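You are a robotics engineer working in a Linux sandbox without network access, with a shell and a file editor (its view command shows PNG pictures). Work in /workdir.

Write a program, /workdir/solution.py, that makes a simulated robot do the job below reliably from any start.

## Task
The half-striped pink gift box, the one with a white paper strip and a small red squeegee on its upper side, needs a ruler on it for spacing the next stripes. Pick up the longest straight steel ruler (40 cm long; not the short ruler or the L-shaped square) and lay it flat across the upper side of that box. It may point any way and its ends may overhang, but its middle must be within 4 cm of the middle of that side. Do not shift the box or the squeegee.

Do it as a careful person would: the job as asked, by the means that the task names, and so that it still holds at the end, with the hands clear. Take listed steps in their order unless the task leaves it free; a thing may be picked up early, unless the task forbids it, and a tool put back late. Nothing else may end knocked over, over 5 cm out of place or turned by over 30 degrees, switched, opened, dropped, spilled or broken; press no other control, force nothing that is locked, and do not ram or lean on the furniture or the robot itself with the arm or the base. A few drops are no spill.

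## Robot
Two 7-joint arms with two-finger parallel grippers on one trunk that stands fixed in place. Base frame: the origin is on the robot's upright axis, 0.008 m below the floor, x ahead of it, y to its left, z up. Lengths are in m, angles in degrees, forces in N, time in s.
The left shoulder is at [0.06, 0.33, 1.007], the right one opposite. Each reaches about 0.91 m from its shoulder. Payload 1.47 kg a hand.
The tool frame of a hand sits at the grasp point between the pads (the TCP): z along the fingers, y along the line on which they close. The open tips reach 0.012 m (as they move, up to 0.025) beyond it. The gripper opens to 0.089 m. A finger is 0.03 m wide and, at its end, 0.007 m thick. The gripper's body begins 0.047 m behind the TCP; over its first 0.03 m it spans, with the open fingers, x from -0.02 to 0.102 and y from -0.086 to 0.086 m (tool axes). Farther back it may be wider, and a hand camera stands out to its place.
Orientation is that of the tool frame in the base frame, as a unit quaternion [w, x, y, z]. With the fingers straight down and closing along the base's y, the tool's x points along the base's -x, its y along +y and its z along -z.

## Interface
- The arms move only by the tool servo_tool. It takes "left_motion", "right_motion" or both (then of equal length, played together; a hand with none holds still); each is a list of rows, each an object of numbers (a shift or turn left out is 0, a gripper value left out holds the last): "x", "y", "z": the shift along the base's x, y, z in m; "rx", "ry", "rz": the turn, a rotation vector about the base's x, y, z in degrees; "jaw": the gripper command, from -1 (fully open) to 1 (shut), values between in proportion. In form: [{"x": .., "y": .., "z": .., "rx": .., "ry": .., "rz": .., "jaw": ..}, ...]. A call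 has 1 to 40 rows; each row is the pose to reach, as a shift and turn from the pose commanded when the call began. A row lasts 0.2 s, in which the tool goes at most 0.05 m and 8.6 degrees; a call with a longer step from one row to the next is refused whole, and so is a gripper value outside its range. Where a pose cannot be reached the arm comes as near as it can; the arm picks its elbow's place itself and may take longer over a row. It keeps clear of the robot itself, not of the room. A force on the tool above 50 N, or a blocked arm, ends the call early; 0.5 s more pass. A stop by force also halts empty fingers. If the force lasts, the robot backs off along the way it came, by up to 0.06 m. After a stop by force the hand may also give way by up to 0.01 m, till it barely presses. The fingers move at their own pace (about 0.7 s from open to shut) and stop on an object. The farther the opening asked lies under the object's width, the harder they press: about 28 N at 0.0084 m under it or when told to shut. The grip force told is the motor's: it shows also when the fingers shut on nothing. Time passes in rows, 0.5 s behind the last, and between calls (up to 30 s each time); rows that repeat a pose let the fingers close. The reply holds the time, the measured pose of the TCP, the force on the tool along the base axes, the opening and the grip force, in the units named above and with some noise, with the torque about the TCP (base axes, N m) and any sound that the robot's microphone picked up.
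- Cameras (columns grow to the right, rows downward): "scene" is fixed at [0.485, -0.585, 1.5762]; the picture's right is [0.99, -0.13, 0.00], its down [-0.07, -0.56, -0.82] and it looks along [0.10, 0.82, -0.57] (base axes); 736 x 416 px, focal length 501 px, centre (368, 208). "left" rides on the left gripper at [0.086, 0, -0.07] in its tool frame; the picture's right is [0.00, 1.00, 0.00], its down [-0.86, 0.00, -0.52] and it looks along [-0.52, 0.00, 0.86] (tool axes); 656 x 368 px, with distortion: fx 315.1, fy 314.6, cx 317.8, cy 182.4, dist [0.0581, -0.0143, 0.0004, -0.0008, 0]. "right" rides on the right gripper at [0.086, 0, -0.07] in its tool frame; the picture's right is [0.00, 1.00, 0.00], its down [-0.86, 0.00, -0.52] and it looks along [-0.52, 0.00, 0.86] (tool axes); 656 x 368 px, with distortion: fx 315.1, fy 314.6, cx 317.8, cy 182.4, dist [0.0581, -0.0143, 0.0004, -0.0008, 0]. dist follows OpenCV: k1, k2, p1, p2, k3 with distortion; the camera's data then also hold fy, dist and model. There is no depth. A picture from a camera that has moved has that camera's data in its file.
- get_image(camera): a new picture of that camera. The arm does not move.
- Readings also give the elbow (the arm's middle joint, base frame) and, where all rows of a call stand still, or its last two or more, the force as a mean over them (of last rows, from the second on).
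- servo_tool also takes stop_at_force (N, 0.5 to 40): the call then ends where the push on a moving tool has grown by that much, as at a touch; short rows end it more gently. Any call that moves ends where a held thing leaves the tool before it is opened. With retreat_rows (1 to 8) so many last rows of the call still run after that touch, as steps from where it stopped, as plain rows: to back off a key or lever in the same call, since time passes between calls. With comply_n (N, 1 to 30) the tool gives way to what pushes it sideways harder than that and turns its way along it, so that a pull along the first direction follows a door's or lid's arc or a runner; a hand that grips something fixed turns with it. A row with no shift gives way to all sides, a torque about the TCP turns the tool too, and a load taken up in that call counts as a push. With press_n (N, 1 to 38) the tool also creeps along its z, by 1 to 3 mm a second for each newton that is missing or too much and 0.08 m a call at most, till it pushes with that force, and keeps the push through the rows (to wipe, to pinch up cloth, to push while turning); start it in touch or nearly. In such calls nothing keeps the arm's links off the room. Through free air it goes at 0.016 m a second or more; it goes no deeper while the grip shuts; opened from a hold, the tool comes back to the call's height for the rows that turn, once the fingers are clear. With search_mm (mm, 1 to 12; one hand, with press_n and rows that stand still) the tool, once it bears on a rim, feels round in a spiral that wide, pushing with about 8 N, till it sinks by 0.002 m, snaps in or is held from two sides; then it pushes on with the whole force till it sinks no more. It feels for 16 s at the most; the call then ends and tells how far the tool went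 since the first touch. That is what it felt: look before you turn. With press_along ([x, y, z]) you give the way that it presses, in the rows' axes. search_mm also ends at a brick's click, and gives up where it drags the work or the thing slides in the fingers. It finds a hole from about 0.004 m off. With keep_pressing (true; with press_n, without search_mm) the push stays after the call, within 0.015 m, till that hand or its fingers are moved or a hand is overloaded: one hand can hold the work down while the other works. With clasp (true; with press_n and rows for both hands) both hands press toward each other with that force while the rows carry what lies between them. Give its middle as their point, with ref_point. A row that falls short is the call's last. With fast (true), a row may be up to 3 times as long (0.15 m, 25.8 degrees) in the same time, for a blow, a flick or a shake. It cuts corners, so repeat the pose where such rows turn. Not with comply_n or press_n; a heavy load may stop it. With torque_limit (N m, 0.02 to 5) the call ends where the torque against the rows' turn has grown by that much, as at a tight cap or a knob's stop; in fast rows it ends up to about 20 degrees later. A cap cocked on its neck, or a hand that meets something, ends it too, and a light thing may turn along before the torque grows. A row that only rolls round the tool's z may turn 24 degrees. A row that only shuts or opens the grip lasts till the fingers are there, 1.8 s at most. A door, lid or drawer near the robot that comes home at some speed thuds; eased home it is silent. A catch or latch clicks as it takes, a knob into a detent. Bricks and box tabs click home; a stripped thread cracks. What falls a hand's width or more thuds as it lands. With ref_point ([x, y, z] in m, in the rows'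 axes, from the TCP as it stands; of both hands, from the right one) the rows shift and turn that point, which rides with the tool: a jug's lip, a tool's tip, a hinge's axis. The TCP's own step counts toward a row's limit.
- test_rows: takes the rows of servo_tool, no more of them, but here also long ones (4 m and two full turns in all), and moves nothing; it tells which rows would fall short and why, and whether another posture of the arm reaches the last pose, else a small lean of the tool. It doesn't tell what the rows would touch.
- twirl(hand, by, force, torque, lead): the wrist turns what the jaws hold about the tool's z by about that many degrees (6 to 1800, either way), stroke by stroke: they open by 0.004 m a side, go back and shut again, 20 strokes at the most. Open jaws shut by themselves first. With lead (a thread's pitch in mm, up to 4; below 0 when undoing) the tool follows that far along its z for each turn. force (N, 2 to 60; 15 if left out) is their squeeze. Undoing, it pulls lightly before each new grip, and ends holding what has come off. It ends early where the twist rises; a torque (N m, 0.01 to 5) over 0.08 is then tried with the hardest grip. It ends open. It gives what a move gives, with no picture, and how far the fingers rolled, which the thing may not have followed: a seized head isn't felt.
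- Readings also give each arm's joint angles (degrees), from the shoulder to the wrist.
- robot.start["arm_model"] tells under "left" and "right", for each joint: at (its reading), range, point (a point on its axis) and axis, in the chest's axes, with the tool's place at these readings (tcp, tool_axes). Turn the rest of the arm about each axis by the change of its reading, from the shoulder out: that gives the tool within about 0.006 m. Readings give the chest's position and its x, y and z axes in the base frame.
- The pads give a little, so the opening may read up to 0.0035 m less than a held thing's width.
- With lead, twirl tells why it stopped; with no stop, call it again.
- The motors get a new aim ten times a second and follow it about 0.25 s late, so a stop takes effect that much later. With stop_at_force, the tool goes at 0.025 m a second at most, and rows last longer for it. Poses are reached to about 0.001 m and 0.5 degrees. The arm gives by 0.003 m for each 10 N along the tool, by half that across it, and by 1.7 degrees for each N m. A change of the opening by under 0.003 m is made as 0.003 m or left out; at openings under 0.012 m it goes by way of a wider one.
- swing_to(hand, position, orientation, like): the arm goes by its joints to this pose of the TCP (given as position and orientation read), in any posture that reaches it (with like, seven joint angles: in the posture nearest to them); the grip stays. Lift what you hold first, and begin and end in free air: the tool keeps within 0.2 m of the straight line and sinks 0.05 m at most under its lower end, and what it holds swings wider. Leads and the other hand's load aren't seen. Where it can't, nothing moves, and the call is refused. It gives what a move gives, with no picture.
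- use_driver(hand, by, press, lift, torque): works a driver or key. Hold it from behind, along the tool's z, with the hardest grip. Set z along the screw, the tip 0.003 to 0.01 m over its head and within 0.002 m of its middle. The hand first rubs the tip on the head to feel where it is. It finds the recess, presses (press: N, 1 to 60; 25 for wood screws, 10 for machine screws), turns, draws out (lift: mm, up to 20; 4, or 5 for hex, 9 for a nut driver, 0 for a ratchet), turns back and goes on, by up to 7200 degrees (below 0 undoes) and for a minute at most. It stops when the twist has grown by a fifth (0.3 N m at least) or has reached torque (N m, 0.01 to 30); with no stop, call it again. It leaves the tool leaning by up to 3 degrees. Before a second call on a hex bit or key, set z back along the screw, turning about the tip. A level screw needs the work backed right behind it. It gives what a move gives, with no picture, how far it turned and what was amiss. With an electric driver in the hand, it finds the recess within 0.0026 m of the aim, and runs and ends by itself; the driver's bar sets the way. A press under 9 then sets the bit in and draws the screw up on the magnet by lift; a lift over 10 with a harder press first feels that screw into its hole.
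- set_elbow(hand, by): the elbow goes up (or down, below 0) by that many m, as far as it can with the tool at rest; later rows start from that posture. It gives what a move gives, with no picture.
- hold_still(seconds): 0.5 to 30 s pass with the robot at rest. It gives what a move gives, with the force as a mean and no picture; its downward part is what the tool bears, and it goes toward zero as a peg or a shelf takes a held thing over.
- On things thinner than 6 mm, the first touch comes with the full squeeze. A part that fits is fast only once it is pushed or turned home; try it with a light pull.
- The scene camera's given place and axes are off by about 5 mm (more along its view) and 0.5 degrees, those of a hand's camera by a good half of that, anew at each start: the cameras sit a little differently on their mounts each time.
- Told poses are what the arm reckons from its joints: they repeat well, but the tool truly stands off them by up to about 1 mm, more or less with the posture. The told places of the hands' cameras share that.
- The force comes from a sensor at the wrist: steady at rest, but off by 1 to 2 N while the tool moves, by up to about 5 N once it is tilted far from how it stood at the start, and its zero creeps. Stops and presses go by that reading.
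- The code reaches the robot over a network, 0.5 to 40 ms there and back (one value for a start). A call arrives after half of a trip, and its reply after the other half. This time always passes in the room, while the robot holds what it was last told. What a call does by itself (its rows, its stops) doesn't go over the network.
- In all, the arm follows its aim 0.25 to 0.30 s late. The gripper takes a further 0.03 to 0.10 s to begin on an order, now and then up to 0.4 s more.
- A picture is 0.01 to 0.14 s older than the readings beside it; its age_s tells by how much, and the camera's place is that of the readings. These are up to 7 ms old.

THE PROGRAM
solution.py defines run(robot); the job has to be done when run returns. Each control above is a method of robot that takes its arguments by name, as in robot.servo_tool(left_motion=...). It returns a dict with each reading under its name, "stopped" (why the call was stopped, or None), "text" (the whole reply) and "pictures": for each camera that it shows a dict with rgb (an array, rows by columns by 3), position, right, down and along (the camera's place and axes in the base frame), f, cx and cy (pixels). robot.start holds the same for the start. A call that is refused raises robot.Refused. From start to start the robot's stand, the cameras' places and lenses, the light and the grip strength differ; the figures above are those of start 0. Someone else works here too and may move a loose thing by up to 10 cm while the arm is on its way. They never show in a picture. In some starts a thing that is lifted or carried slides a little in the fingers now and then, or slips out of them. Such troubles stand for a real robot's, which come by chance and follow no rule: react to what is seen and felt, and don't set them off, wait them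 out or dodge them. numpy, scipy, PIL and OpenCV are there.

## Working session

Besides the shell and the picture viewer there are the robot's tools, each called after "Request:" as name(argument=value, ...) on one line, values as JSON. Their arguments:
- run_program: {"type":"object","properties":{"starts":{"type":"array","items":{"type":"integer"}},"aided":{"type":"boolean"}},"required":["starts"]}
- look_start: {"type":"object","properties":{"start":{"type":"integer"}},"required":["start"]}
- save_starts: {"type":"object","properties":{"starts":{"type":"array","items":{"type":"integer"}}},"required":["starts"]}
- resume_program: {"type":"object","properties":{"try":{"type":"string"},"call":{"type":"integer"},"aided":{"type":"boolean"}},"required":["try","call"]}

Start 0 reads:
time: 0.0
left_position: [0.3416, 0.1911, 1.2237]
left_orientation: [0.0, 0.0, 1.0, 0.0]
left_force: [0.0, 0.0, 0.0]
left_moment: [0.0, 0.0, 0.0]
left_gripper_width: 0.0888
left_grasp_force: 0.2
left_joint angles: [71.8, -28.2, -27.8, 95.8, -13.5, 109.2, -137.6]
left_elbow: [0.053, 0.4301, 1.287]
right_position: [0.3074, -0.0908, 1.2665]
right_orientation: [0.0, 0.0, 1.0, 0.0]
right_force: [0.0, 0.0, 0.0]
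right_moment: [0.0, 0.0, 0.0]
right_gripper_width: 0.0888
right_grasp_force: 0.0
right_joint angles: [44.7, -13.0, -0.5, 79.2, -0.1, 113.7, -135.9]
right_elbow: [0.0501, -0.341, 1.3039]
chest position: [0.0001, -0.0, 1.0071]
chest axes: [[1.0, 0.0001, 0.0], [-0.0001, 1.0, 0.0], [0.0, 0.0, 1.0]]
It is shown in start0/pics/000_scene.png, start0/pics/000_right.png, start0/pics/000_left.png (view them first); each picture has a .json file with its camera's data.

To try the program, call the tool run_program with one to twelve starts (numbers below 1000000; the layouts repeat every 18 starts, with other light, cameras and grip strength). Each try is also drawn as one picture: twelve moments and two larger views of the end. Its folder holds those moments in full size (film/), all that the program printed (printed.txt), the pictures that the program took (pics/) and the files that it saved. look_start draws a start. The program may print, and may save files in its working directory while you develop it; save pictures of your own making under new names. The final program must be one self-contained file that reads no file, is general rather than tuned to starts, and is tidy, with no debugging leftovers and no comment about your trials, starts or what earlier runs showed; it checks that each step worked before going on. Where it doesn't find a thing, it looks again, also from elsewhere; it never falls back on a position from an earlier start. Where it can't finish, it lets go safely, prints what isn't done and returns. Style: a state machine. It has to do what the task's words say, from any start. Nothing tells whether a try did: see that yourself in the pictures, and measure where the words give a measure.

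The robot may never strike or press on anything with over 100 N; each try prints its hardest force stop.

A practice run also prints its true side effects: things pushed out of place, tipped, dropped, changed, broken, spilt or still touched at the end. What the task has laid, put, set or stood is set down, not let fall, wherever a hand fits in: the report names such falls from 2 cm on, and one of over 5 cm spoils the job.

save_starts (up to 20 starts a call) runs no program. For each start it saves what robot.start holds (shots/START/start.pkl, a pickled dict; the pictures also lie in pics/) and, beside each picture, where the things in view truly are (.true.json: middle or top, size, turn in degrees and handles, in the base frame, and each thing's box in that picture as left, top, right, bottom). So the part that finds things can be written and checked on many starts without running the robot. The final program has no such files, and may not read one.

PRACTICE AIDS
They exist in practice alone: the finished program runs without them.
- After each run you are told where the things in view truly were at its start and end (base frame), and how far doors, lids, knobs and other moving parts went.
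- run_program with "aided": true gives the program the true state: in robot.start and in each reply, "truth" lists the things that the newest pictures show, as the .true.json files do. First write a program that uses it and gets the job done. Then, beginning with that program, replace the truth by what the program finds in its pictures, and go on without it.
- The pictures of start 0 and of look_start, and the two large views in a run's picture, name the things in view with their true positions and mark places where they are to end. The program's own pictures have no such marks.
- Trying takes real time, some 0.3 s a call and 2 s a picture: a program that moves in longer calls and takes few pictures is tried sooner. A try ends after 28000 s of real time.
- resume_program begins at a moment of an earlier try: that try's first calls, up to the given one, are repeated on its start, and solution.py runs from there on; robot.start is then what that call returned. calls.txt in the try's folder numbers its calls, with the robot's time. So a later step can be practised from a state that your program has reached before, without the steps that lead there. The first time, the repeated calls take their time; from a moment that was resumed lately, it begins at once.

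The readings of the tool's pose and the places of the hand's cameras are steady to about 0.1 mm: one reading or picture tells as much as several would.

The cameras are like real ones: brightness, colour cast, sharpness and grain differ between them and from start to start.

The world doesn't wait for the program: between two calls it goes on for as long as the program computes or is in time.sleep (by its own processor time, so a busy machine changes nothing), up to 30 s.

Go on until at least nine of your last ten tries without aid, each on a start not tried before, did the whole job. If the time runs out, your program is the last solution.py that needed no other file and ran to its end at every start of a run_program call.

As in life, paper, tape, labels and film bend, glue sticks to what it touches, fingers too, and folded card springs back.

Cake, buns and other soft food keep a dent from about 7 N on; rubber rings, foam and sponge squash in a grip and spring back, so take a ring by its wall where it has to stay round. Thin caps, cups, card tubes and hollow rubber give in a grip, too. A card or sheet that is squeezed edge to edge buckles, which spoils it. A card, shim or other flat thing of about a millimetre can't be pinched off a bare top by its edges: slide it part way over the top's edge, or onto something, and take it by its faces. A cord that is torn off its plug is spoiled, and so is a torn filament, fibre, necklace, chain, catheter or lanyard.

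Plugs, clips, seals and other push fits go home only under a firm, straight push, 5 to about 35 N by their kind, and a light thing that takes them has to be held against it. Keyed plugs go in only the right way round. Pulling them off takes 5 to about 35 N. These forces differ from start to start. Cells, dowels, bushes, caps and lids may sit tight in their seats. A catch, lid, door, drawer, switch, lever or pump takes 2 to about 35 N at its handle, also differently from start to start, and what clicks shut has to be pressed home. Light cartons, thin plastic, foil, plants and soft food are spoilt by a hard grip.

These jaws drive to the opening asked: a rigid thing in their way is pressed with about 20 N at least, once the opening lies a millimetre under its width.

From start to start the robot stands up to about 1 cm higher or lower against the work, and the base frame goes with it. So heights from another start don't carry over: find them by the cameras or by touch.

```bash
cd /workdir; ls -laR . | head -50; cat start0/pics/*.json; nproc; python3 -c "import cv2,scipy,numpy;print(cv2.__version__,scipy.__version__,numpy.__version__)"
```

```text
.:
total 16
drwxr-xr-x  4 agent agent 4096 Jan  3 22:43 .
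drwxr-xr-x 22 root  root  4096 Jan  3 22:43 ..
drwxr-xr-x  2 agent agent 4096 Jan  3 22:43 pics
drwxr-xr-x  3 agent agent 4096 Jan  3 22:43 start0

./pics:
total 8
drwxr-xr-x 2 agent agent 4096 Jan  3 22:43 .
drwxr-xr-x 4 agent agent 4096 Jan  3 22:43 ..

./start0:
total 12
drwxr-xr-x 3 agent agent 4096 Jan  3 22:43 .
drwxr-xr-x 4 agent agent 4096 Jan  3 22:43 ..
drwxr-xr-x 2 agent agent 4096 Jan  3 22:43 pics

./start0/pics:
total 1072
drwxr-xr-x 2 agent agent   4096 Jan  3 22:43 .
drwxr-xr-x 3 agent agent   4096 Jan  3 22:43 ..
-rw-r--r-- 1 agent agent    271 Jan  1  1970 000_left.json
-rw-r--r-- 1 agent agent 300062 Jan  1  1970 000_left.png
-rw-r--r-- 1 agent agent    269 Jan  1  1970 000_right.json
-rw-r--r-- 1 agent agent 336640 Jan  1  1970 000_right.png
-rw-r--r-- 1 agent agent    195 Jan  1  1970 000_scene.json
-rw-r--r-- 1 agent agent 430553 Jan  1  1970 000_scene.png
{"position": [0.2558, 0.1917, 1.2952], "right": [0.0, 1.0, 0.0004], "down": [0.8565, -0.0002, 0.5161], "along": [0.5161, 0.0003, -0.8565], "f": 315.1, "cx": 317.8, "cy": 182.4, "fy": 314.6, "dist": [0.0581, -0.0143, 0.0004, -0.0008, 0], "model": "radial", "age_s": 0.035}{"position": [0.2207, -0.0908, 1.3357], "right": [-0.0004, 1.0, -0.0], "down": [0.856, 0.0003, 0.517], "along": [0.517, 0.0001, -0.856], "f": 315.1, "cx": 317.8, "cy": 182.4, "fy": 314.6, "dist": [0.0581, -0.0143, 0.0004, -0.0008, 0], "model": "radial", "age_s": 0.026}{"position": [0.485, -0.585, 1.5762], "right": [0.9919, -0.1274, 0.0], "down": [-0.0724, -0.5634, -0.823], "along": [0.1048, 0.8163, -0.568], "f": 500.6, "cx": 368.0, "cy": 208.0, "age_s": 0.032}2
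4.12.0 1.16.1 2.3.5
```

View /workdir/start0/pics/000_scene.png

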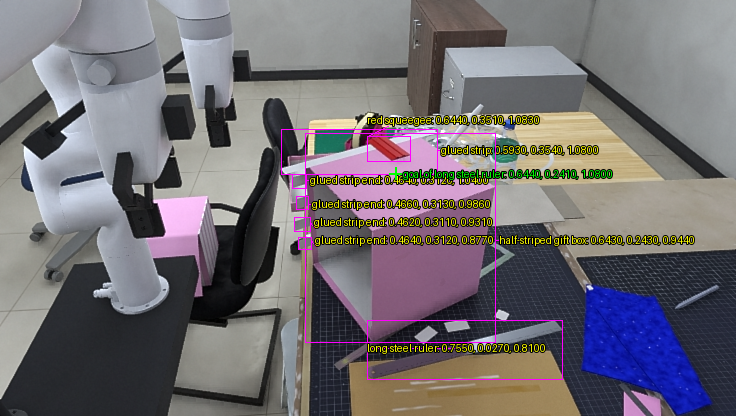

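View /workdir/start0/pics/000_right.png

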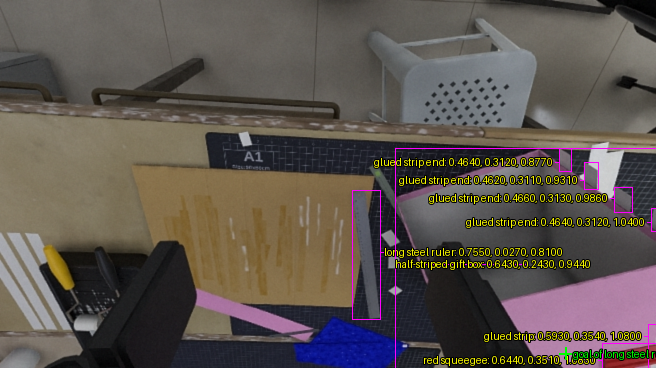

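View /workdir/start0/pics/000_left.png

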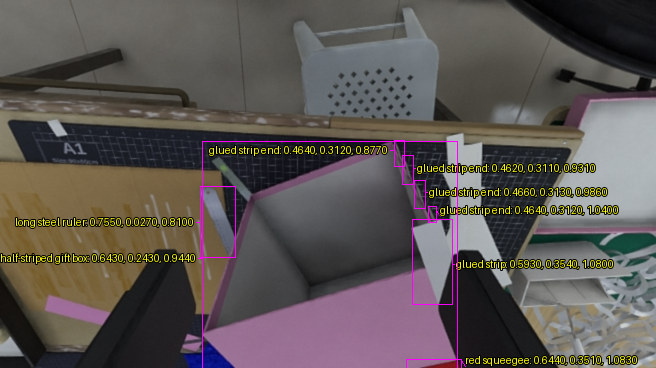

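Request:
save_starts(starts=[0,1,2,3,4,5,6,7,8,9,10,11,12,13,14,15,16,17])

```text
shots/0: start.pkl, pics/000_scene.true.json, pics/000_right.true.json, pics/000_left.true.json
shots/1: start.pkl, pics/000_scene.true.json, pics/000_right.true.json, pics/000_left.true.json
shots/2: start.pkl, pics/000_scene.true.json, pics/000_right.true.json, pics/000_left.true.json
shots/3: start.pkl, pics/000_scene.true.json, pics/000_right.true.json, pics/000_left.true.json
shots/4: start.pkl, pics/000_scene.true.json, pics/000_right.true.json, pics/000_left.true.json
shots/5: start.pkl, pics/000_scene.true.json, pics/000_right.true.json, pics/000_left.true.json
shots/6: start.pkl, pics/000_scene.true.json, pics/000_right.true.json, pics/000_left.true.json
shots/7: start.pkl, pics/000_scene.true.json, pics/000_right.true.json, pics/000_left.true.json
shots/8: start.pkl, pics/000_scene.true.json, pics/000_right.true.json, pics/000_left.true.json
shots/9: start.pkl, pics/000_scene.true.json, pics/000_right.true.json, pics/000_left.true.json
shots/10: start.pkl, pics/000_scene.true.json, pics/000_right.true.json, pics/000_left.true.json
shots/11: start.pkl, pics/000_scene.true.json, pics/000_right.true.json, pics/000_left.true.json
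shots/12: start.pkl, pics/000_scene.true.json, pics/000_right.true.json, pics/000_left.true.json
shots/13: start.pkl, pics/000_scene.true.json, pics/000_right.true.json, pics/000_left.true.json
shots/14: start.pkl, pics/000_scene.true.json, pics/000_right.true.json, pics/000_left.true.json
shots/15: start.pkl, pics/000_scene.true.json, pics/000_right.true.json, pics/000_left.true.json
shots/16: start.pkl, pics/000_scene.true.json, pics/000_right.true.json, pics/000_left.true.json
shots/17: start.pkl, pics/000_scene.true.json, pics/000_right.true.json, pics/000_left.true.json
```

```bash
cd /workdir; ls shots/0 shots/0/pics; cat shots/0/pics/*scene*.true.json; python3 -c "
import pickle
d=pickle.load(open('shots/0/start.pkl','rb'))
for k,v in d.items():
    if k!='pictures': print(k,':',v)
print({k:{a:b for a,b in v.items() if a!='rgb'} for k,v in d['pictures'].items()})
"
```

```text
shots/0:
pics
start.pkl

shots/0/pics:
000_left.json
000_left.png
000_left.true.json
000_right.json
000_right.png
000_right.true.json
000_scene.json
000_scene.png
000_scene.true.json
{"time_s": 0.0, "things": [{"name": "long steel ruler", "centre": [0.755, 0.027, 0.81], "size": [0.405, 0.028, 0.001], "yaw": -170.0, "tilt": 2, "foot_top_z": [0.807, 0.813], "box": [367, 320, 562, 379]}, {"name": "gift box upper side", "top": [0.651, 0.224, 1.08], "size": [0.22, 0.25], "yaw": -66.0}, {"name": "glued strip end", "centre": [0.464, 0.312, 1.04], "corners": [[0.489, 0.323, 1.028], [0.489, 0.323, 1.04], [0.438, 0.301, 1.028], [0.439, 0.301, 1.053]], "top_z": 1.053, "own_corners": [[0.438, 0.301, 1.028], [0.489, 0.323, 1.028], [0.489, 0.323, 1.053], [0.439, 0.301, 1.053]], "lies_open": 0.38, "box": [292, 174, 306, 188]}, {"name": "glued strip end", "centre": [0.466, 0.313, 0.986], "corners": [[0.489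, 0.323, 0.973], [0.489, 0.323, 0.986], [0.442, 0.302, 0.998], [0.442, 0.302, 0.973]], "top_z": 0.998, "own_corners": [[0.442, 0.302, 0.973], [0.489, 0.323, 0.973], [0.489, 0.323, 0.998], [0.442, 0.302, 0.998]], "lies_open": 0.38, "box": [296, 196, 308, 209]}, {"name": "glued strip", "centre": [0.593, 0.354, 1.08], "corners": [[0.768, 0.413, 1.077], [0.759, 0.436, 1.077], [0.419, 0.294, 1.079], [0.428, 0.271, 1.079]], "top_z": 1.08, "own_corners": [[0.759, 0.436, 1.077], [0.419, 0.294, 1.079], [0.428, 0.271, 1.079], [0.768, 0.413, 1.077]], "lies_open": 1.0, "box": [281, 129, 437, 174]}, {"name": "glued strip end", "centre": [0.462, 0.311, 0.931], "corners": [[0.489, 0.323, 0.919], [0.489, 0.323, 0.944], [0.435, 0.299, 0.944], [0.435, 0.299, 0.919]], "top_z": 0.944, "own_corners": [[0.435, 0.299, 0.919], [0.489, 0.323, 0.919], [0.489, 0.323, 0.944], [0.435, 0.299, 0.944]], "lies_open": 0.42, "box": [294, 217, 310, 231]}, {"name": "red squeegee", "centre": [0.644, 0.351, 1.083], "size": [0.1, 0.048, 0.006], "yaw": -66.0, "tilt": 0, "foot_top_z": [1.08, 1.086], "box": [367, 136, 410, 161]}, {"name": "glued strip end", "centre": [0.464, 0.312, 0.877], "corners": [[0.489, 0.323, 0.864], [0.489, 0.323, 0.889], [0.439, 0.301, 0.889], [0.439, 0.301, 0.864]], "top_z": 0.889, "own_corners": [[0.439, 0.301, 0.864], [0.489, 0.323, 0.864], [0.489, 0.323, 0.889], [0.439, 0.301, 0.889]], "lies_open": 0.34, "box": [298, 237, 311, 249]}, {"name": "half-striped gift box", "centre": [0.643, 0.243, 0.944], "size": [0.268, 0.268, 0.272], "yaw": -66.0, "tilt": 0, "foot_top_z": [0.807, 1.081], "box": [305, 133, 495, 342]}]}stopped : None
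text : time: 0.0
left_position: [0.3416, 0.1911, 1.2237]
left_orientation: [0.0, 0.0, 1.0, 0.0]
left_force: [0.0, 0.0, 0.0]
left_moment: [0.0, 0.0, 0.0]
left_gripper_width: 0.0888
left_grasp_force: 0.2
left_joint angles: [71.8, -28.2, -27.8, 95.8, -13.5, 109.2, -137.6]
left_elbow: [0.053, 0.4301, 1.287]
right_position: [0.3074, -0.0908, 1.2665]
right_orientation: [0.0, 0.0, 1.0, 0.0]
right_force: [0.0, 0.0, 0.0]
right_moment: [0.0, 0.0, 0.0]
right_gripper_width: 0.0888
right_grasp_force: 0.0
right_joint angles: [44.7, -13.0, -0.5, 79.2, -0.1, 113.7, -135.9]
right_elbow: [0.0501, -0.341, 1.3039]
chest position: [0.0001, -0.0, 1.0071]
chest axes: [[1.0, 0.0001, 0.0], [-0.0001, 1.0, 0.0], [0.0, 0.0, 1.0]]
time : 0.0
left_position : [0.3416, 0.1911, 1.2237]
left_orientation : [0.0, 0.0, 1.0, 0.0]
left_force : [0.0, 0.0, 0.0]
left_moment : [0.0, 0.0, 0.0]
left_gripper_width : 0.0888
left_grasp_force : 0.2
left_joint angles : [71.8, -28.2, -27.8, 95.8, -13.5, 109.2, -137.6]
left_elbow : [0.053, 0.4301, 1.287]
right_position : [0.3074, -0.0908, 1.2665]
right_orientation : [0.0, 0.0, 1.0, 0.0]
right_force : [0.0, 0.0, 0.0]
right_moment : [0.0, 0.0, 0.0]
right_gripper_width : 0.0888
right_grasp_force : 0.0
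right_joint angles : [44.7, -13.0, -0.5, 79.2, -0.1, 113.7, -135.9]
right_elbow : [0.0501, -0.341, 1.3039]
chest position : [0.0001, -0.0, 1.0071]
chest axes : [[1.0, 0.0001, 0.0], [-0.0001, 1.0, 0.0], [0.0, 0.0, 1.0]]
arm_model : {'left': {'at': [71.82, -28.22, -27.8, 95.77, -13.51, 109.16, -137.6], 'range': [[-175.0, 175.0], [-116.0, 118.0], [-175.0, 175.0], [-3.0, 181.0], [-175.0, 175.0], [-95.0, 178.0], [-175.0, 175.0]], 'point': [[0.06, 0.33, 0.0], [0.06, 0.33, 0.0], [0.0168, 0.4616, 0.2582], [0.0528, 0.4304, 0.2801], [0.2857, 0.2422, 0.4635], [0.2857, 0.2422, 0.4635], [0.3418, 0.191, 0.3665]], 'axis': [[0.0, 0.0, -1.0], [0.9501, 0.312, 0.0], [0.1475, -0.4492, -0.8812], [0.7122, 0.6664, -0.2205], [-0.6977, 0.6372, -0.3276], [0.6743, 0.7384, 0.0002], [0.0004, -0.0007, 1.0]], 'slides': [False, False, False, False, False, False, False], 'tcp': [0.3418, 0.1911, 0.2167], 'tool_axes': [[-1.0, 0.0, 0.0004], [0.0, 1.0, 0.0007], [-0.0004, 0.0007, -1.0]]}, 'right': {'at': [44.67, -12.96, -0.47, 79.23, -0.13, 113.69, -135.87], 'range': [[-175.0, 175.0], [-116.0, 118.0], [-175.0, 175.0], [-3.0, 181.0], [-175.0, 175.0], [-95.0, 178.0], [-175.0, 175.0]], 'point': [[0.06, -0.33, 0.0], [0.06, -0.33, 0.0], [0.0132, -0.3762, 0.2855], [0.0499, -0.3405, 0.2973], [0.2526, -0.144, 0.5061], [0.2526, -0.144, 0.5061], [0.3072, -0.091, 0.4092]], 'axis': [[0.0, 0.0, 1.0], [-0.703, 0.7112, 0.0], [-0.1596, -0.1577, 0.9745], [-0.6973, 0.7168, 0.0018], [0.6567, 0.6378, 0.4025], [-0.6966, 0.7174, -0.0003], [0.0007, 0.0003, -1.0]], 'slides': [False, False, False, False, False, False, False], 'tcp': [0.3073, -0.0909, 0.2594], 'tool_axes': [[-1.0, -0.0005, -0.0007], [-0.0005, 1.0, 0.0003], [0.0007, 0.0003, -1.0]]}}
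{'scene': {'position': array([ 0.485 , -0.585 ,  1.5762]), 'right': array([ 0.9919, -0.1274,  0.    ]), 'down': array([-0.0724, -0.5634, -0.823 ]), 'along': array([ 0.1048,  0.8163, -0.568 ]), 'f': 500.6, 'cx': 368.0, 'cy': 208.0, 'age_s': 0.032}, 'right': {'position': array([ 0.2207, -0.0908,  1.3357]), 'right': array([-4.e-04,  1.e+00, -0.e+00]), 'down': array([8.56e-01, 3.00e-04, 5.17e-01]), 'along': array([ 5.17e-01,  1.00e-04, -8.56e-01]), 'f': 315.1, 'cx': 317.8, 'cy': 182.4, 'fy': 314.6, 'dist': array([ 0.0581, -0.0143,  0.0004, -0.0008,  0.    ]), 'model': 'radial', 'age_s': 0.026}, 'left': {'position': array([0.2558, 0.1917, 1.2952]), 'right': array([0.e+00, 1.e+00, 4.e-04]), 'down': array([ 8.565e-01, -2.000e-04,  5.161e-01]), 'along': array([ 5.161e-01,  3.000e-04, -8.565e-01]), 'f': 315.1, 'cx': 317.8, 'cy': 182.4, 'fy': 314.6, 'dist': array([ 0.0581, -0.0143,  0.0004, -0.0008,  0.    ]), 'model': 'radial', 'age_s': 0.035}}
```

```bash
cd /workdir; cat > tr.py <<'E'
import json,pickle,sys,glob,numpy as np
def truth(s):
    T={}
    for c in ('scene','left','right'):
        for t in json.load(open(f'shots/{s}/pics/000_{c}.true.json'))['things']:
            T.setdefault(t['name'],t)
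    return T
def load(s): return pickle.load(open(f'shots/{s}/start.pkl','rb'))
if __name__=='__main__':
  for s in range(18):
    T=truth(s);d=load(s)
    print(s,list(T) if s==0 else '', d['left_position'],d['right_position'],d['pictures']['scene']['position'],d['pictures']['scene']['along'],d['pictures']['scene']['f'])
    for n in T:
        if 'strip end' in n: continue
        t=T[n];print('    ',n,t.get('centre',t.get('top')),t.get('size'),t.get('yaw'),t.get('tilt'),t.get('foot_top_z'))
E
python3 tr.py
python3 -c "
from PIL import Image
for c in ('scene','right','left'):
  for k in range(3):
    ims=[Image.open(f'shots/{s}/pics/000_{c}.png') for s in range(k*6,k*6+6)]
    w,h=ims[0].size
    M=Image.new('RGB',(2*w,3*h))
    for i,m in enumerate(ims): M.paste(m,((i%2)*w,(i//2)*h))
    M.save(f'pics/m_{c}{k}.png')
"
```

```text
0 ['long steel ruler', 'gift box upper side', 'glued strip end', 'glued strip', 'red squeegee', 'half-striped gift box'] [0.3416, 0.1911, 1.2237] [0.3074, -0.0908, 1.2665] [ 0.485  -0.585   1.5762] [ 0.1048  0.8163 -0.568 ] 500.6
     long steel ruler [0.755, 0.027, 0.81] [0.405, 0.028, 0.001] -170.0 2 [0.807, 0.813]
     gift box upper side [0.651, 0.224, 1.08] [0.22, 0.25] -66.0 None None
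     glued strip [0.593, 0.354, 1.08] None None None None
     red squeegee [0.644, 0.351, 1.083] [0.1, 0.048, 0.006] -66.0 0 [1.08, 1.086]
     half-striped gift box [0.643, 0.243, 0.944] [0.268, 0.268, 0.272] -66.0 0 [0.807, 1.081]
1  [0.2832, 0.151, 1.2917] [0.3844, -0.0754, 1.212] [ 1.2287 -0.0453  1.7292] [-0.6342  0.148  -0.7589] 358.7
     long steel ruler [0.758, -0.009, 0.802] [0.405, 0.028, 0.001] -174.0 2 [0.799, 0.805]
     gift box upper side [0.668, 0.196, 1.072] [0.22, 0.25] -70.0 None None
     glued strip [0.62, 0.329, 1.072] None None None None
     paper scrap [0.434, -0.234, 0.8] None None None None
2  [0.3212, 0.2254, 1.2578] [0.3789, -0.0976, 1.2035] [ 0.6118 -0.35    1.7792] [-0.0077  0.6041 -0.7969] 571.5
     long steel ruler [0.78, 0.076, 0.793] [0.405, 0.028, 0.001] -163.0 2 [0.791, 0.796]
     gift box upper side [0.655, 0.26, 1.063] [0.22, 0.25] -60.0 None None
     glued strip [0.583, 0.382, 1.063] None None None None
     red squeegee [0.634, 0.385, 1.066] [0.1, 0.048, 0.006] -60.0 0 [1.063, 1.069]
     paper scrap [0.504, -0.205, 0.791] None None None None
3  [0.2965, 0.2559, 1.2763] [0.3834, -0.0831, 1.1774] [1.3575 0.4205 1.5579] [-0.7546 -0.2845 -0.5913] 429.4
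     long steel ruler [0.793, 0.065, 0.794] [0.405, 0.028, 0.001] -167.0 2 [0.791, 0.797]
     gift box upper side [0.678, 0.256, 1.064] [0.22, 0.25] -63.0 None None
     glued strip [0.613, 0.381, 1.063] None None None None
     paper scrap [0.502, -0.2, 0.791] None None None None
     red squeegee [0.664, 0.382, 1.067] [0.1, 0.048, 0.006] -63.0 0 [1.063, 1.07]
4  [0.3583, 0.1571, 1.2463] [0.3013, -0.1088, 1.2647] [ 1.2738 -0.4481  1.513 ] [-0.6788  0.4399 -0.588 ] 376.3
     long steel ruler [0.803, -0.054, 0.812] [0.405, 0.028, 0.001] -173.0 2 [0.809, 0.815]
     gift box upper side [0.711, 0.149, 1.082] [0.22, 0.25] -70.0 None None
     glued strip [0.661, 0.281, 1.081] None None None None
     red squeegee [0.711, 0.276, 1.085] [0.1, 0.048, 0.006] -70.0 0 [1.082, 1.088]
5  [0.2791, 0.2749, 1.2227] [0.3178, -0.0409, 1.2198] [ 1.0074 -0.132   1.7982] [-0.4752  0.2397 -0.8466] 367.3
     long steel ruler [0.758, 0.118, 0.804] [0.405, 0.028, 0.001] -162.0 2 [0.802, 0.807]
     gift box upper side [0.628, 0.299, 1.074] [0.22, 0.25] -59.0 None None
     glued strip [0.553, 0.42, 1.074] None None None None
     red squeegee [0.604, 0.424, 1.077] [0.1, 0.048, 0.006] -59.0 0 [1.074, 1.08]
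6  [0.2881, 0.1405, 1.2859] [0.3637, -0.1455, 1.2283] [ 1.0967 -0.4068  1.6826] [-0.5604  0.3812 -0.7353] 348.7
     long steel ruler [0.742, -0.087, 0.799] [0.405, 0.028, 0.001] -171.0 2 [0.796, 0.802]
     gift box upper side [0.642, 0.112, 1.069] [0.22, 0.25] -68.0 None None
     glued strip [0.587, 0.243, 1.068] None None None None
     red squeegee [0.637, 0.239, 1.072] [0.1, 0.048, 0.006] -67.0 0 [1.069, 1.075]
7  [0.3535, 0.1679, 1.214] [0.2839, -0.149, 1.2785] [ 1.1474 -0.5003  1.5775] [-0.6152  0.4326 -0.6591] 370.5
     long steel ruler [0.734, -0.12, 0.8] [0.405, 0.028, 0.001] -173.0 2 [0.797, 0.802]
     gift box upper side [0.641, 0.083, 1.07] [0.22, 0.25] -70.0 None None
     glued strip [0.591, 0.215, 1.069] None None None None
     red squeegee [0.641, 0.21, 1.072] [0.1, 0.048, 0.006] -70.0 0 [1.069, 1.075]
     half-striped gift box [0.634, 0.102, 0.933] [0.268, 0.268, 0.272] -70.0 0 [0.797, 1.07]
8  [0.361, 0.152, 1.247] [0.2975, -0.1187, 1.268] [ 0.667  -0.6459  1.6488] [-0.1283  0.7156 -0.6867] 441.9
     long steel ruler [0.74, -0.105, 0.81] [0.405, 0.028, 0.001] -173.0 2 [0.807, 0.812]
     gift box upper side [0.648, 0.098, 1.08] [0.22, 0.25] -70.0 None None
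     glued strip [0.598, 0.23, 1.079] None None None None
     red squeegee [0.648, 0.224, 1.082] [0.1, 0.048, 0.006] -70.0 0 [1.079, 1.085]
     half-striped gift box [0.641, 0.117, 0.943] [0.268, 0.268, 0.272] -70.0 0 [0.807, 1.08]
9  [0.2713, 0.1703, 1.3005] [0.3133, -0.0676, 1.2312] [ 1.0947 -0.7124  1.8925] [-0.3957  0.6141 -0.6829] 560.5
     long steel ruler [0.815, 0.037, 0.806] [0.405, 0.028, 0.001] -162.0 2 [0.803, 0.809]
     gift box upper side [0.687, 0.219, 1.076] [0.22, 0.25] -59.0 None None
     glued strip [0.613, 0.34, 1.075] None None None None
10  [0.2602, 0.1867, 1.3085] [0.3141, -0.0638, 1.2817] [ 0.8227 -0.5162  1.6682] [-0.2985  0.655  -0.6942] 421.3
     long steel ruler [0.764, 0.026, 0.812] [0.405, 0.028, 0.001] -165.0 2 [0.809, 0.815]
     gift box upper side [0.642, 0.213, 1.082] [0.22, 0.25] -61.0 None None
     glued strip [0.573, 0.336, 1.081] None None None None
11  [0.2831, 0.2711, 1.2457] [0.3913, -0.012, 1.1856] [ 0.8217 -0.3371  1.7452] [-0.2855  0.5278 -0.7999] 439.4
     long steel ruler [0.733, 0.084, 0.803] [0.405, 0.028, 0.001] -165.0 2 [0.8, 0.806]
     gift box upper side [0.614, 0.273, 1.073] [0.22, 0.25] -62.0 None None
     glued strip [0.546, 0.397, 1.072] None None None None
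     red squeegee [0.597, 0.399, 1.075] [0.1, 0.048, 0.006] -62.0 0 [1.072, 1.078]
     paper scrap [0.447, -0.186, 0.8] None None None None
12  [0.3153, 0.2326, 1.2409] [0.3133, -0.0648, 1.2826] [ 0.7753 -0.3901  1.7621] [-0.273   0.5054 -0.8186] 435.3
     long steel ruler [0.764, 0.05, 0.799] [0.405, 0.028, 0.001] -169.0 2 [0.796, 0.802]
     gift box upper side [0.657, 0.246, 1.069] [0.22, 0.25] -66.0 None None
     glued strip [0.597, 0.374, 1.068] None None None None
     red squeegee [0.648, 0.372, 1.072] [0.1, 0.048, 0.006] -65.0 0 [1.069, 1.075]
13  [0.3176, 0.2285, 1.2699] [0.368, -0.1346, 1.2116] [ 0.6925 -0.5715  1.629 ] [-0.1282  0.7435 -0.6563] 469.5
     long steel ruler [0.749, 0.0, 0.8] [0.405, 0.028, 0.001] -166.0 2 [0.797, 0.803]
     gift box upper side [0.632, 0.189, 1.07] [0.22, 0.25] -62.0 None None
     glued strip [0.565, 0.314, 1.07] None None None None
     red squeegee [0.616, 0.315, 1.073] [0.1, 0.048, 0.006] -62.0 0 [1.07, 1.076]
     paper scrap [0.461, -0.268, 0.798] None None None None
14  [0.2567, 0.1918, 1.3118] [0.378, -0.1031, 1.1833] [ 1.2132 -0.1902  1.6632] [-0.6641  0.2471 -0.7056] 342.1
     long steel ruler [0.742, -0.003, 0.8] [0.405, 0.028, 0.001] -168.0 2 [0.798, 0.803]
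     gift box upper side [0.63, 0.19, 1.07] [0.22, 0.25] -64.0 None None
     glued strip [0.568, 0.316, 1.07] None None None None
     paper scrap [0.445, -0.263, 0.798] None None None None
15  [0.3076, 0.2419, 1.2142] [0.3892, -0.0418, 1.1883] [1.3682 0.1935 1.5777] [-0.7746 -0.0147 -0.6323] 410.1
     long steel ruler [0.751, 0.059, 0.805] [0.405, 0.028, 0.001] -168.0 2 [0.802, 0.808]
     gift box upper side [0.642, 0.253, 1.075] [0.22, 0.25] -65.0 None None
     glued strip [0.581, 0.38, 1.074] None None None None
     red squeegee [0.631, 0.379, 1.078] [0.1, 0.048, 0.006] -65.0 0 [1.074, 1.081]
     paper scrap [0.452, -0.197, 0.802] None None None None
     half-striped gift box [0.633, 0.271, 0.939] [0.268, 0.268, 0.272] -65.0 0 [0.802, 1.075]
16  [0.338, 0.1969, 1.2338] [0.3027, -0.1053, 1.2541] [ 0.9667 -0.8244  1.8225] [-0.3273  0.6832 -0.6528] 571.5
     long steel ruler [0.756, -0.016, 0.799] [0.405, 0.028, 0.001] -167.0 2 [0.796, 0.802]
     gift box upper side [0.641, 0.175, 1.069] [0.22, 0.25] -63.0 None None
     glued strip [0.576, 0.3, 1.069] None None None None
     red squeegee [0.626, 0.3, 1.072] [0.1, 0.048, 0.006] -63.0 0 [1.069, 1.075]
     half-striped gift box [0.631, 0.193, 0.933] [0.268, 0.268, 0.272] -63.0 0 [0.796, 1.07]
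17  [0.3504, 0.1737, 1.2421] [0.3775, -0.1036, 1.2201] [ 0.8538 -0.597   1.5605] [-0.3004  0.7213 -0.6241] 414.8
     long steel ruler [0.753, -0.025, 0.796] [0.405, 0.028, 0.001] -169.0 2 [0.793, 0.798]
     gift box upper side [0.645, 0.17, 1.066] [0.22, 0.25] -65.0 None None
     glued strip [0.585, 0.298, 1.065] None None None None
     red squeegee [0.636, 0.296, 1.068] [0.1, 0.048, 0.006] -65.0 0 [1.065, 1.071]
     half-striped gift box [0.637, 0.189, 0.929] [0.268, 0.268, 0.272] -65.0 0 [0.793, 1.066]
```

View /workdir/pics/m_scene0.png

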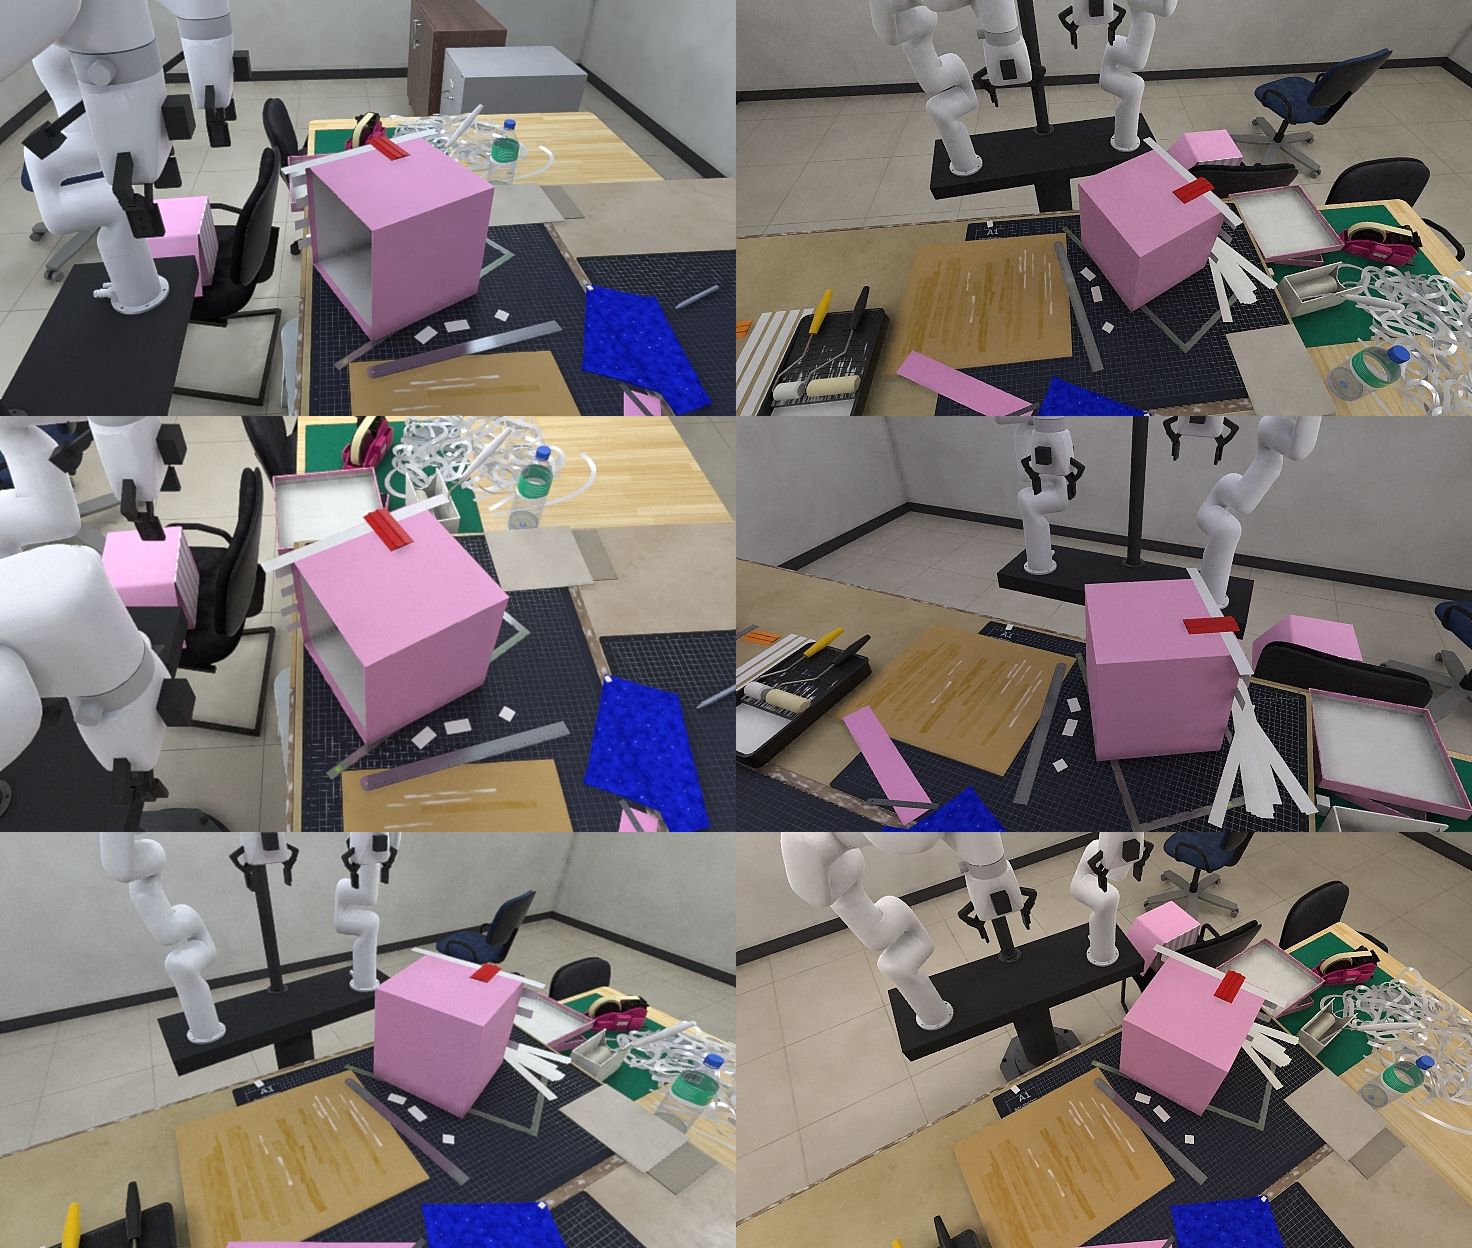

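View /workdir/pics/m_right0.png

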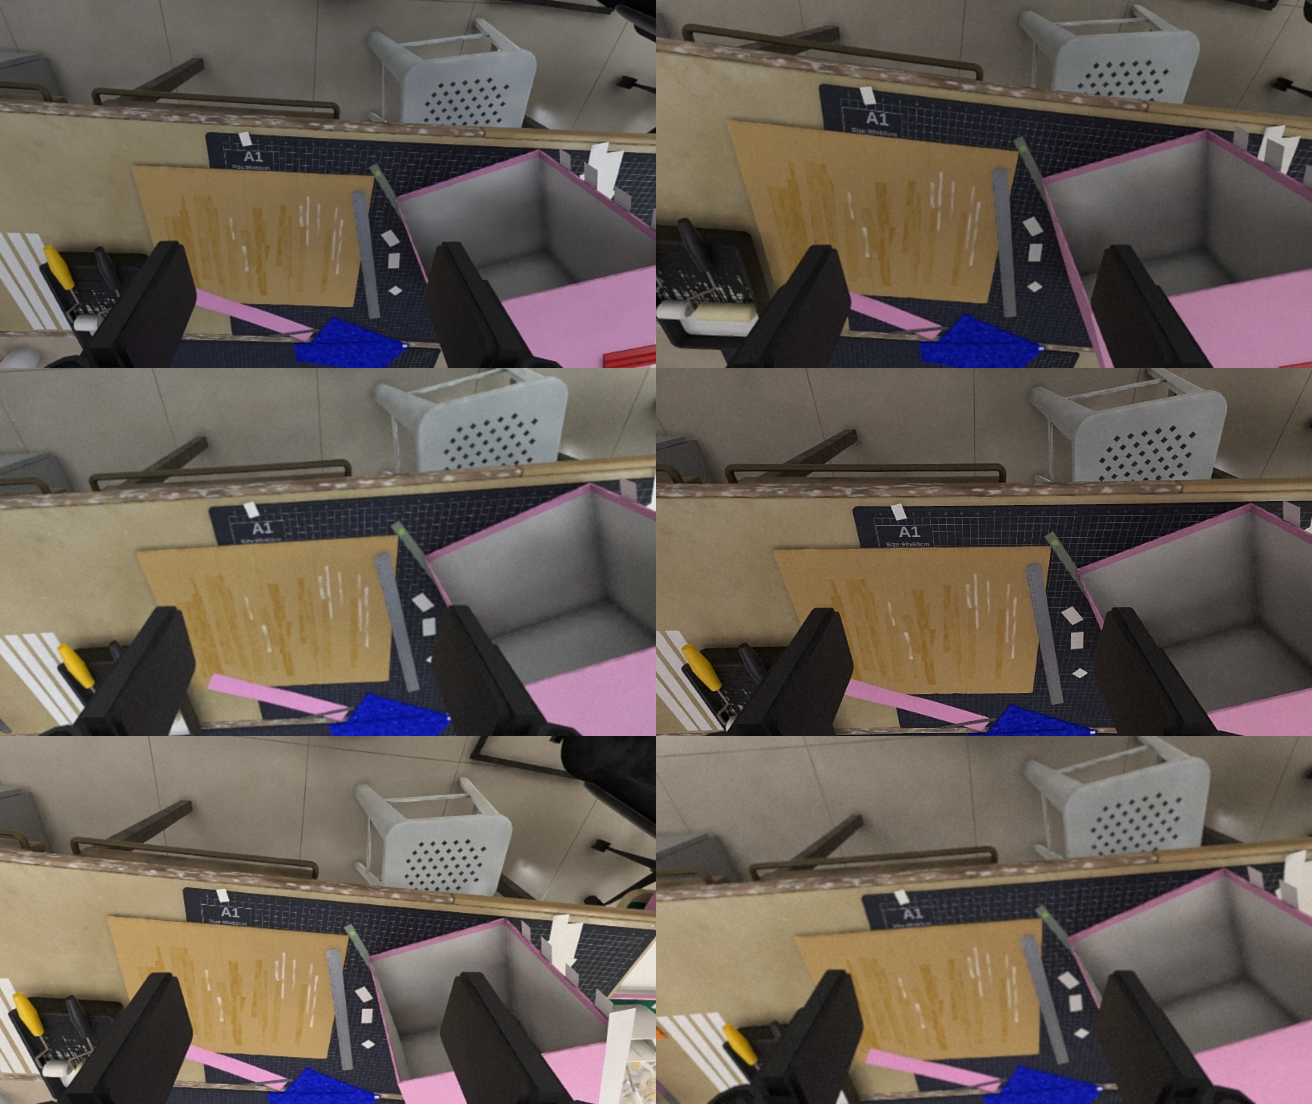

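```bash
cd /workdir; cat > lib.py <<'E'
import numpy as np, cv2
from scipy.spatial.transform import Rotation as Rot

def project(pic, P):
    d=np.asarray(P,float)-pic['position']
    z=d@pic['along']; zz=np.where(z>1e-3,z,np.nan)
    x=d@pic['right']/zz; y=d@pic['down']/zz
    if 'dist' in pic:
        k1,k2,p1,p2,k3=pic['dist']; r2=x*x+y*y
        r2=np.where(r2<2.2,r2,np.nan)
        g=1+r2*(k1+r2*(k2+r2*k3))
        x,y=x*g+2*p1*x*y+p2*(r2+2*x*x), y*g+p1*(r2+2*y*y)+2*p2*x*y
    return np.stack([pic['f']*x+pic['cx'],pic.get('fy',pic['f'])*y+pic['cy']],-1)

def topdown(pic,z,x0,x1,y0,y1,res):
    xs=np.arange(x0,x1,res); ys=np.arange(y1,y0,-res)
    X,Y=np.meshgrid(xs,ys)
    uv=np.nan_to_num(project(pic,np.stack([X,Y,np.full_like(X,z)],-1)),nan=-9).astype(np.float32)
    return cv2.remap(pic['rgb'],uv[...,0],uv[...,1],cv2.INTER_CUBIC)

def quat2R(q): return Rot.from_quat([q[1],q[2],q[3],q[0]])
def R2quat(R):
    q=R.as_quat(); return [float(q[3]),float(q[0]),float(q[1]),float(q[2])]
DOWN=quat2R([0,0,1,0])
def ori(yaw,pitch=0,roll=0):
    return Rot.from_euler('z',yaw,degrees=True)*Rot.from_euler('x',roll,degrees=True)*Rot.from_euler('y',-pitch,degrees=True)*DOWN

class Arm:
    def __init__(s,robot,side):
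        s.r=robot;s.side=side;s.last=robot.start;s.sync()
    def g(s,k): return np.array(s.last[f'{s.side}_{k}'])
    def sync(s): s.p=s.g('position');s.R=quat2R(s.g('orientation'))
    def rows(s,p,R=None,step=0.04,ang=7,jaw=None,hold=0):
        R=s.R if R is None else R
        d=np.array(p)-s.p; rv=(R*s.R.inv()).as_rotvec(degrees=True)
        n=int(max(1,np.ceil(np.linalg.norm(d)/step),np.ceil(np.linalg.norm(rv)/ang)))
        n=min(n,40-hold)
        out=[]
        for i in list(range(1,n+1))+[n]*hold:
            r=dict(zip(('x','y','z','rx','ry','rz'),map(float,np.r_[d,rv]*i/n)))
            if jaw is not None: r['jaw']=float(jaw)
            out.append(r)
        return out
    def test(s,p,R=None):
        return s.r.test_rows(**{s.side+'_motion':s.rows(p,R)})
    def move(s,p=None,R=None,step=0.04,ang=7,jaw=None,hold=0,tag='',**kw):
        p=s.p if p is None else np.array(p,float); R=s.R if R is None else R
        s.last=s.r.servo_tool(**{s.side+'_motion':s.rows(p,R,step,ang,jaw,hold)},**kw)
        err=s.g('position')-p
        s.p,s.R=p,R
        if s.last['stopped'] or np.linalg.norm(err)>0.004 or 'press_n' in kw: s.sync()
        print(tag,s.side,'t',s.last['time'],'pos',s.g('position'),'err',err.round(4),'F',s.g('force'),'M',s.g('moment'),'w',s.g('gripper_width'),s.g('grasp_force'),'stop',s.last['stopped'],'q',s.g('joint angles'))
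        return s.last
def jaw_for(w): return 1-2*w/0.089
E
python3 -c "
from lib import *; from tr import *
from PIL import Image
d=load(3);d2=load(2)
a=topdown(d['pictures']['right'],0.793,0.3,1.15,-0.55,0.45,0.0012)
b=topdown(d2['pictures']['scene'],0.793,0.3,1.15,-0.55,0.45,0.0012)
Image.fromarray(np.hstack([a,b])).save('pics/td.png')
"
```

```text
(no output)
```

View /workdir/pics/td.png

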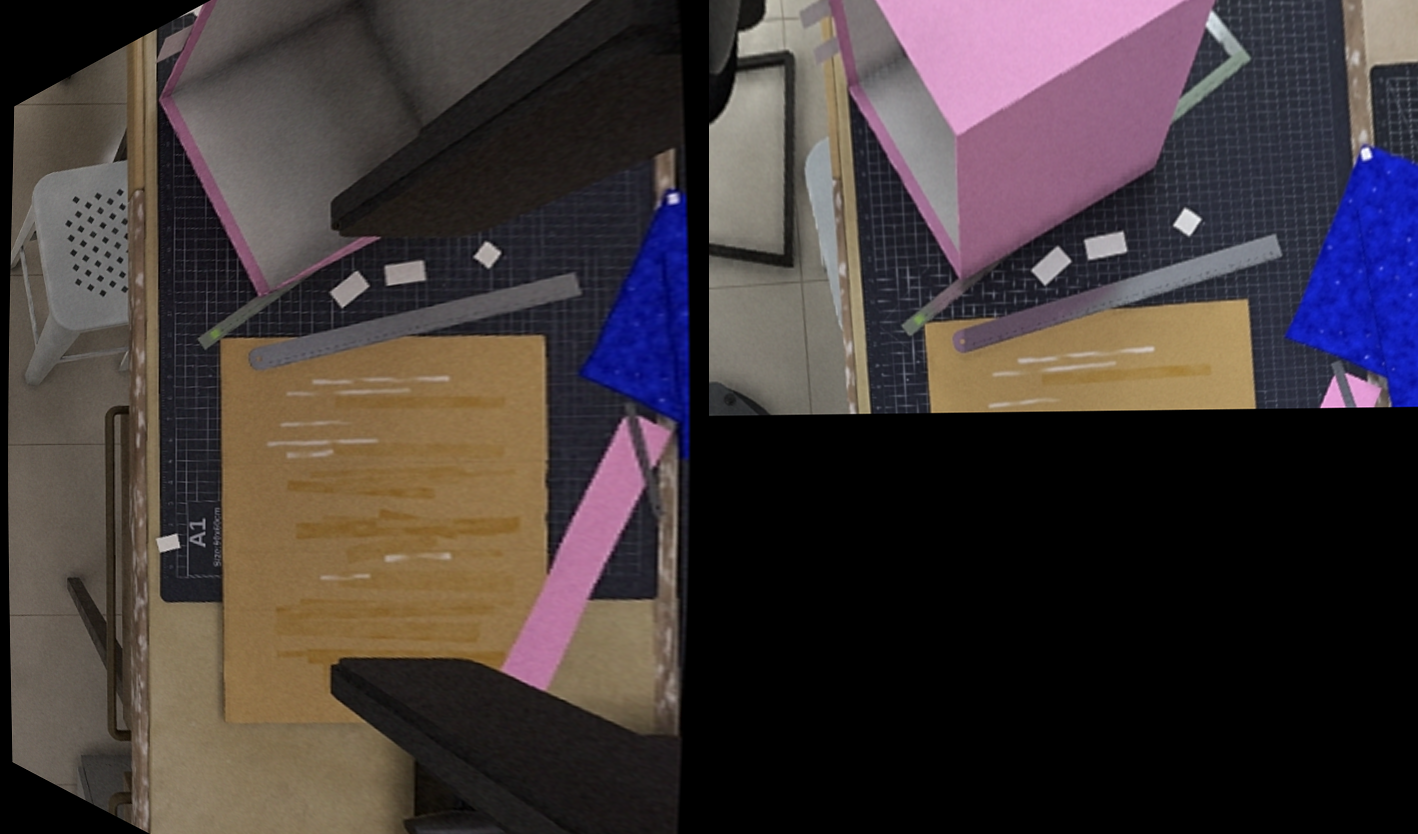

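```bash
cd /workdir; cat > e1.py <<'E'
def T(rep,name):
    for t in rep.get('truth',[]):
        if t['name']==name: return t
def run(robot):
    tr=robot.start['truth']
    print(type(tr), tr if isinstance(tr,dict) else [t['name'] for t in tr])
    r=T(robot.start,'long steel ruler'); print(r)
    a=Arm(robot,'right')
    yaw=r['yaw']+180; e=np.array([np.cos(np.radians(yaw)),np.sin(np.radians(yaw)),0]); n=np.array([-e[1],e[0],0]);Z=np.array([0,0,1.])
    c=np.array(r['centre']); g=c-0.18*e
    rep=a.move(g-0.08*n-0.03*e+0.35*Z,ori(yaw),tag='over')
    print(rep['text'],list(rep['pictures']),list(rep))
    a.move(g-0.08*n+0.03*e+0.15*Z,tag='over2')
    robot.get_image(camera='right')
    print(a.test(c+0.02*Z)['text'])
    a.move(g-0.06*n+0.04*Z,jaw=jaw_for(0.038),hold=2,tag='low')
    robot.get_image(camera='right')
    a.move(g+0.04*Z,step=0.005,stop_at_force=3,tag='side')
    robot.get_image(camera='right');robot.get_image(camera='scene')
    a.move(g+0.005*Z,step=0.001,stop_at_force=3,tag='touch')
    a.move(jaw=1,hold=5,tag='shut')
    print(T(robot.get_image(camera='right'),'long steel ruler'))
    a.move(a.p+0.015*Z,step=0.004,hold=2,tag='lift')
    print(T(robot.get_image(camera='right'),'long steel ruler'))
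    a.move(a.p+0.02*Z-0.03*n,step=0.004,hold=2,tag='lift')
    print(T(robot.get_image(camera='right'),'long steel ruler'))
    robot.get_image(camera='scene')
E
cat lib.py e1.py > solution.py
```

```text
(no output)
```

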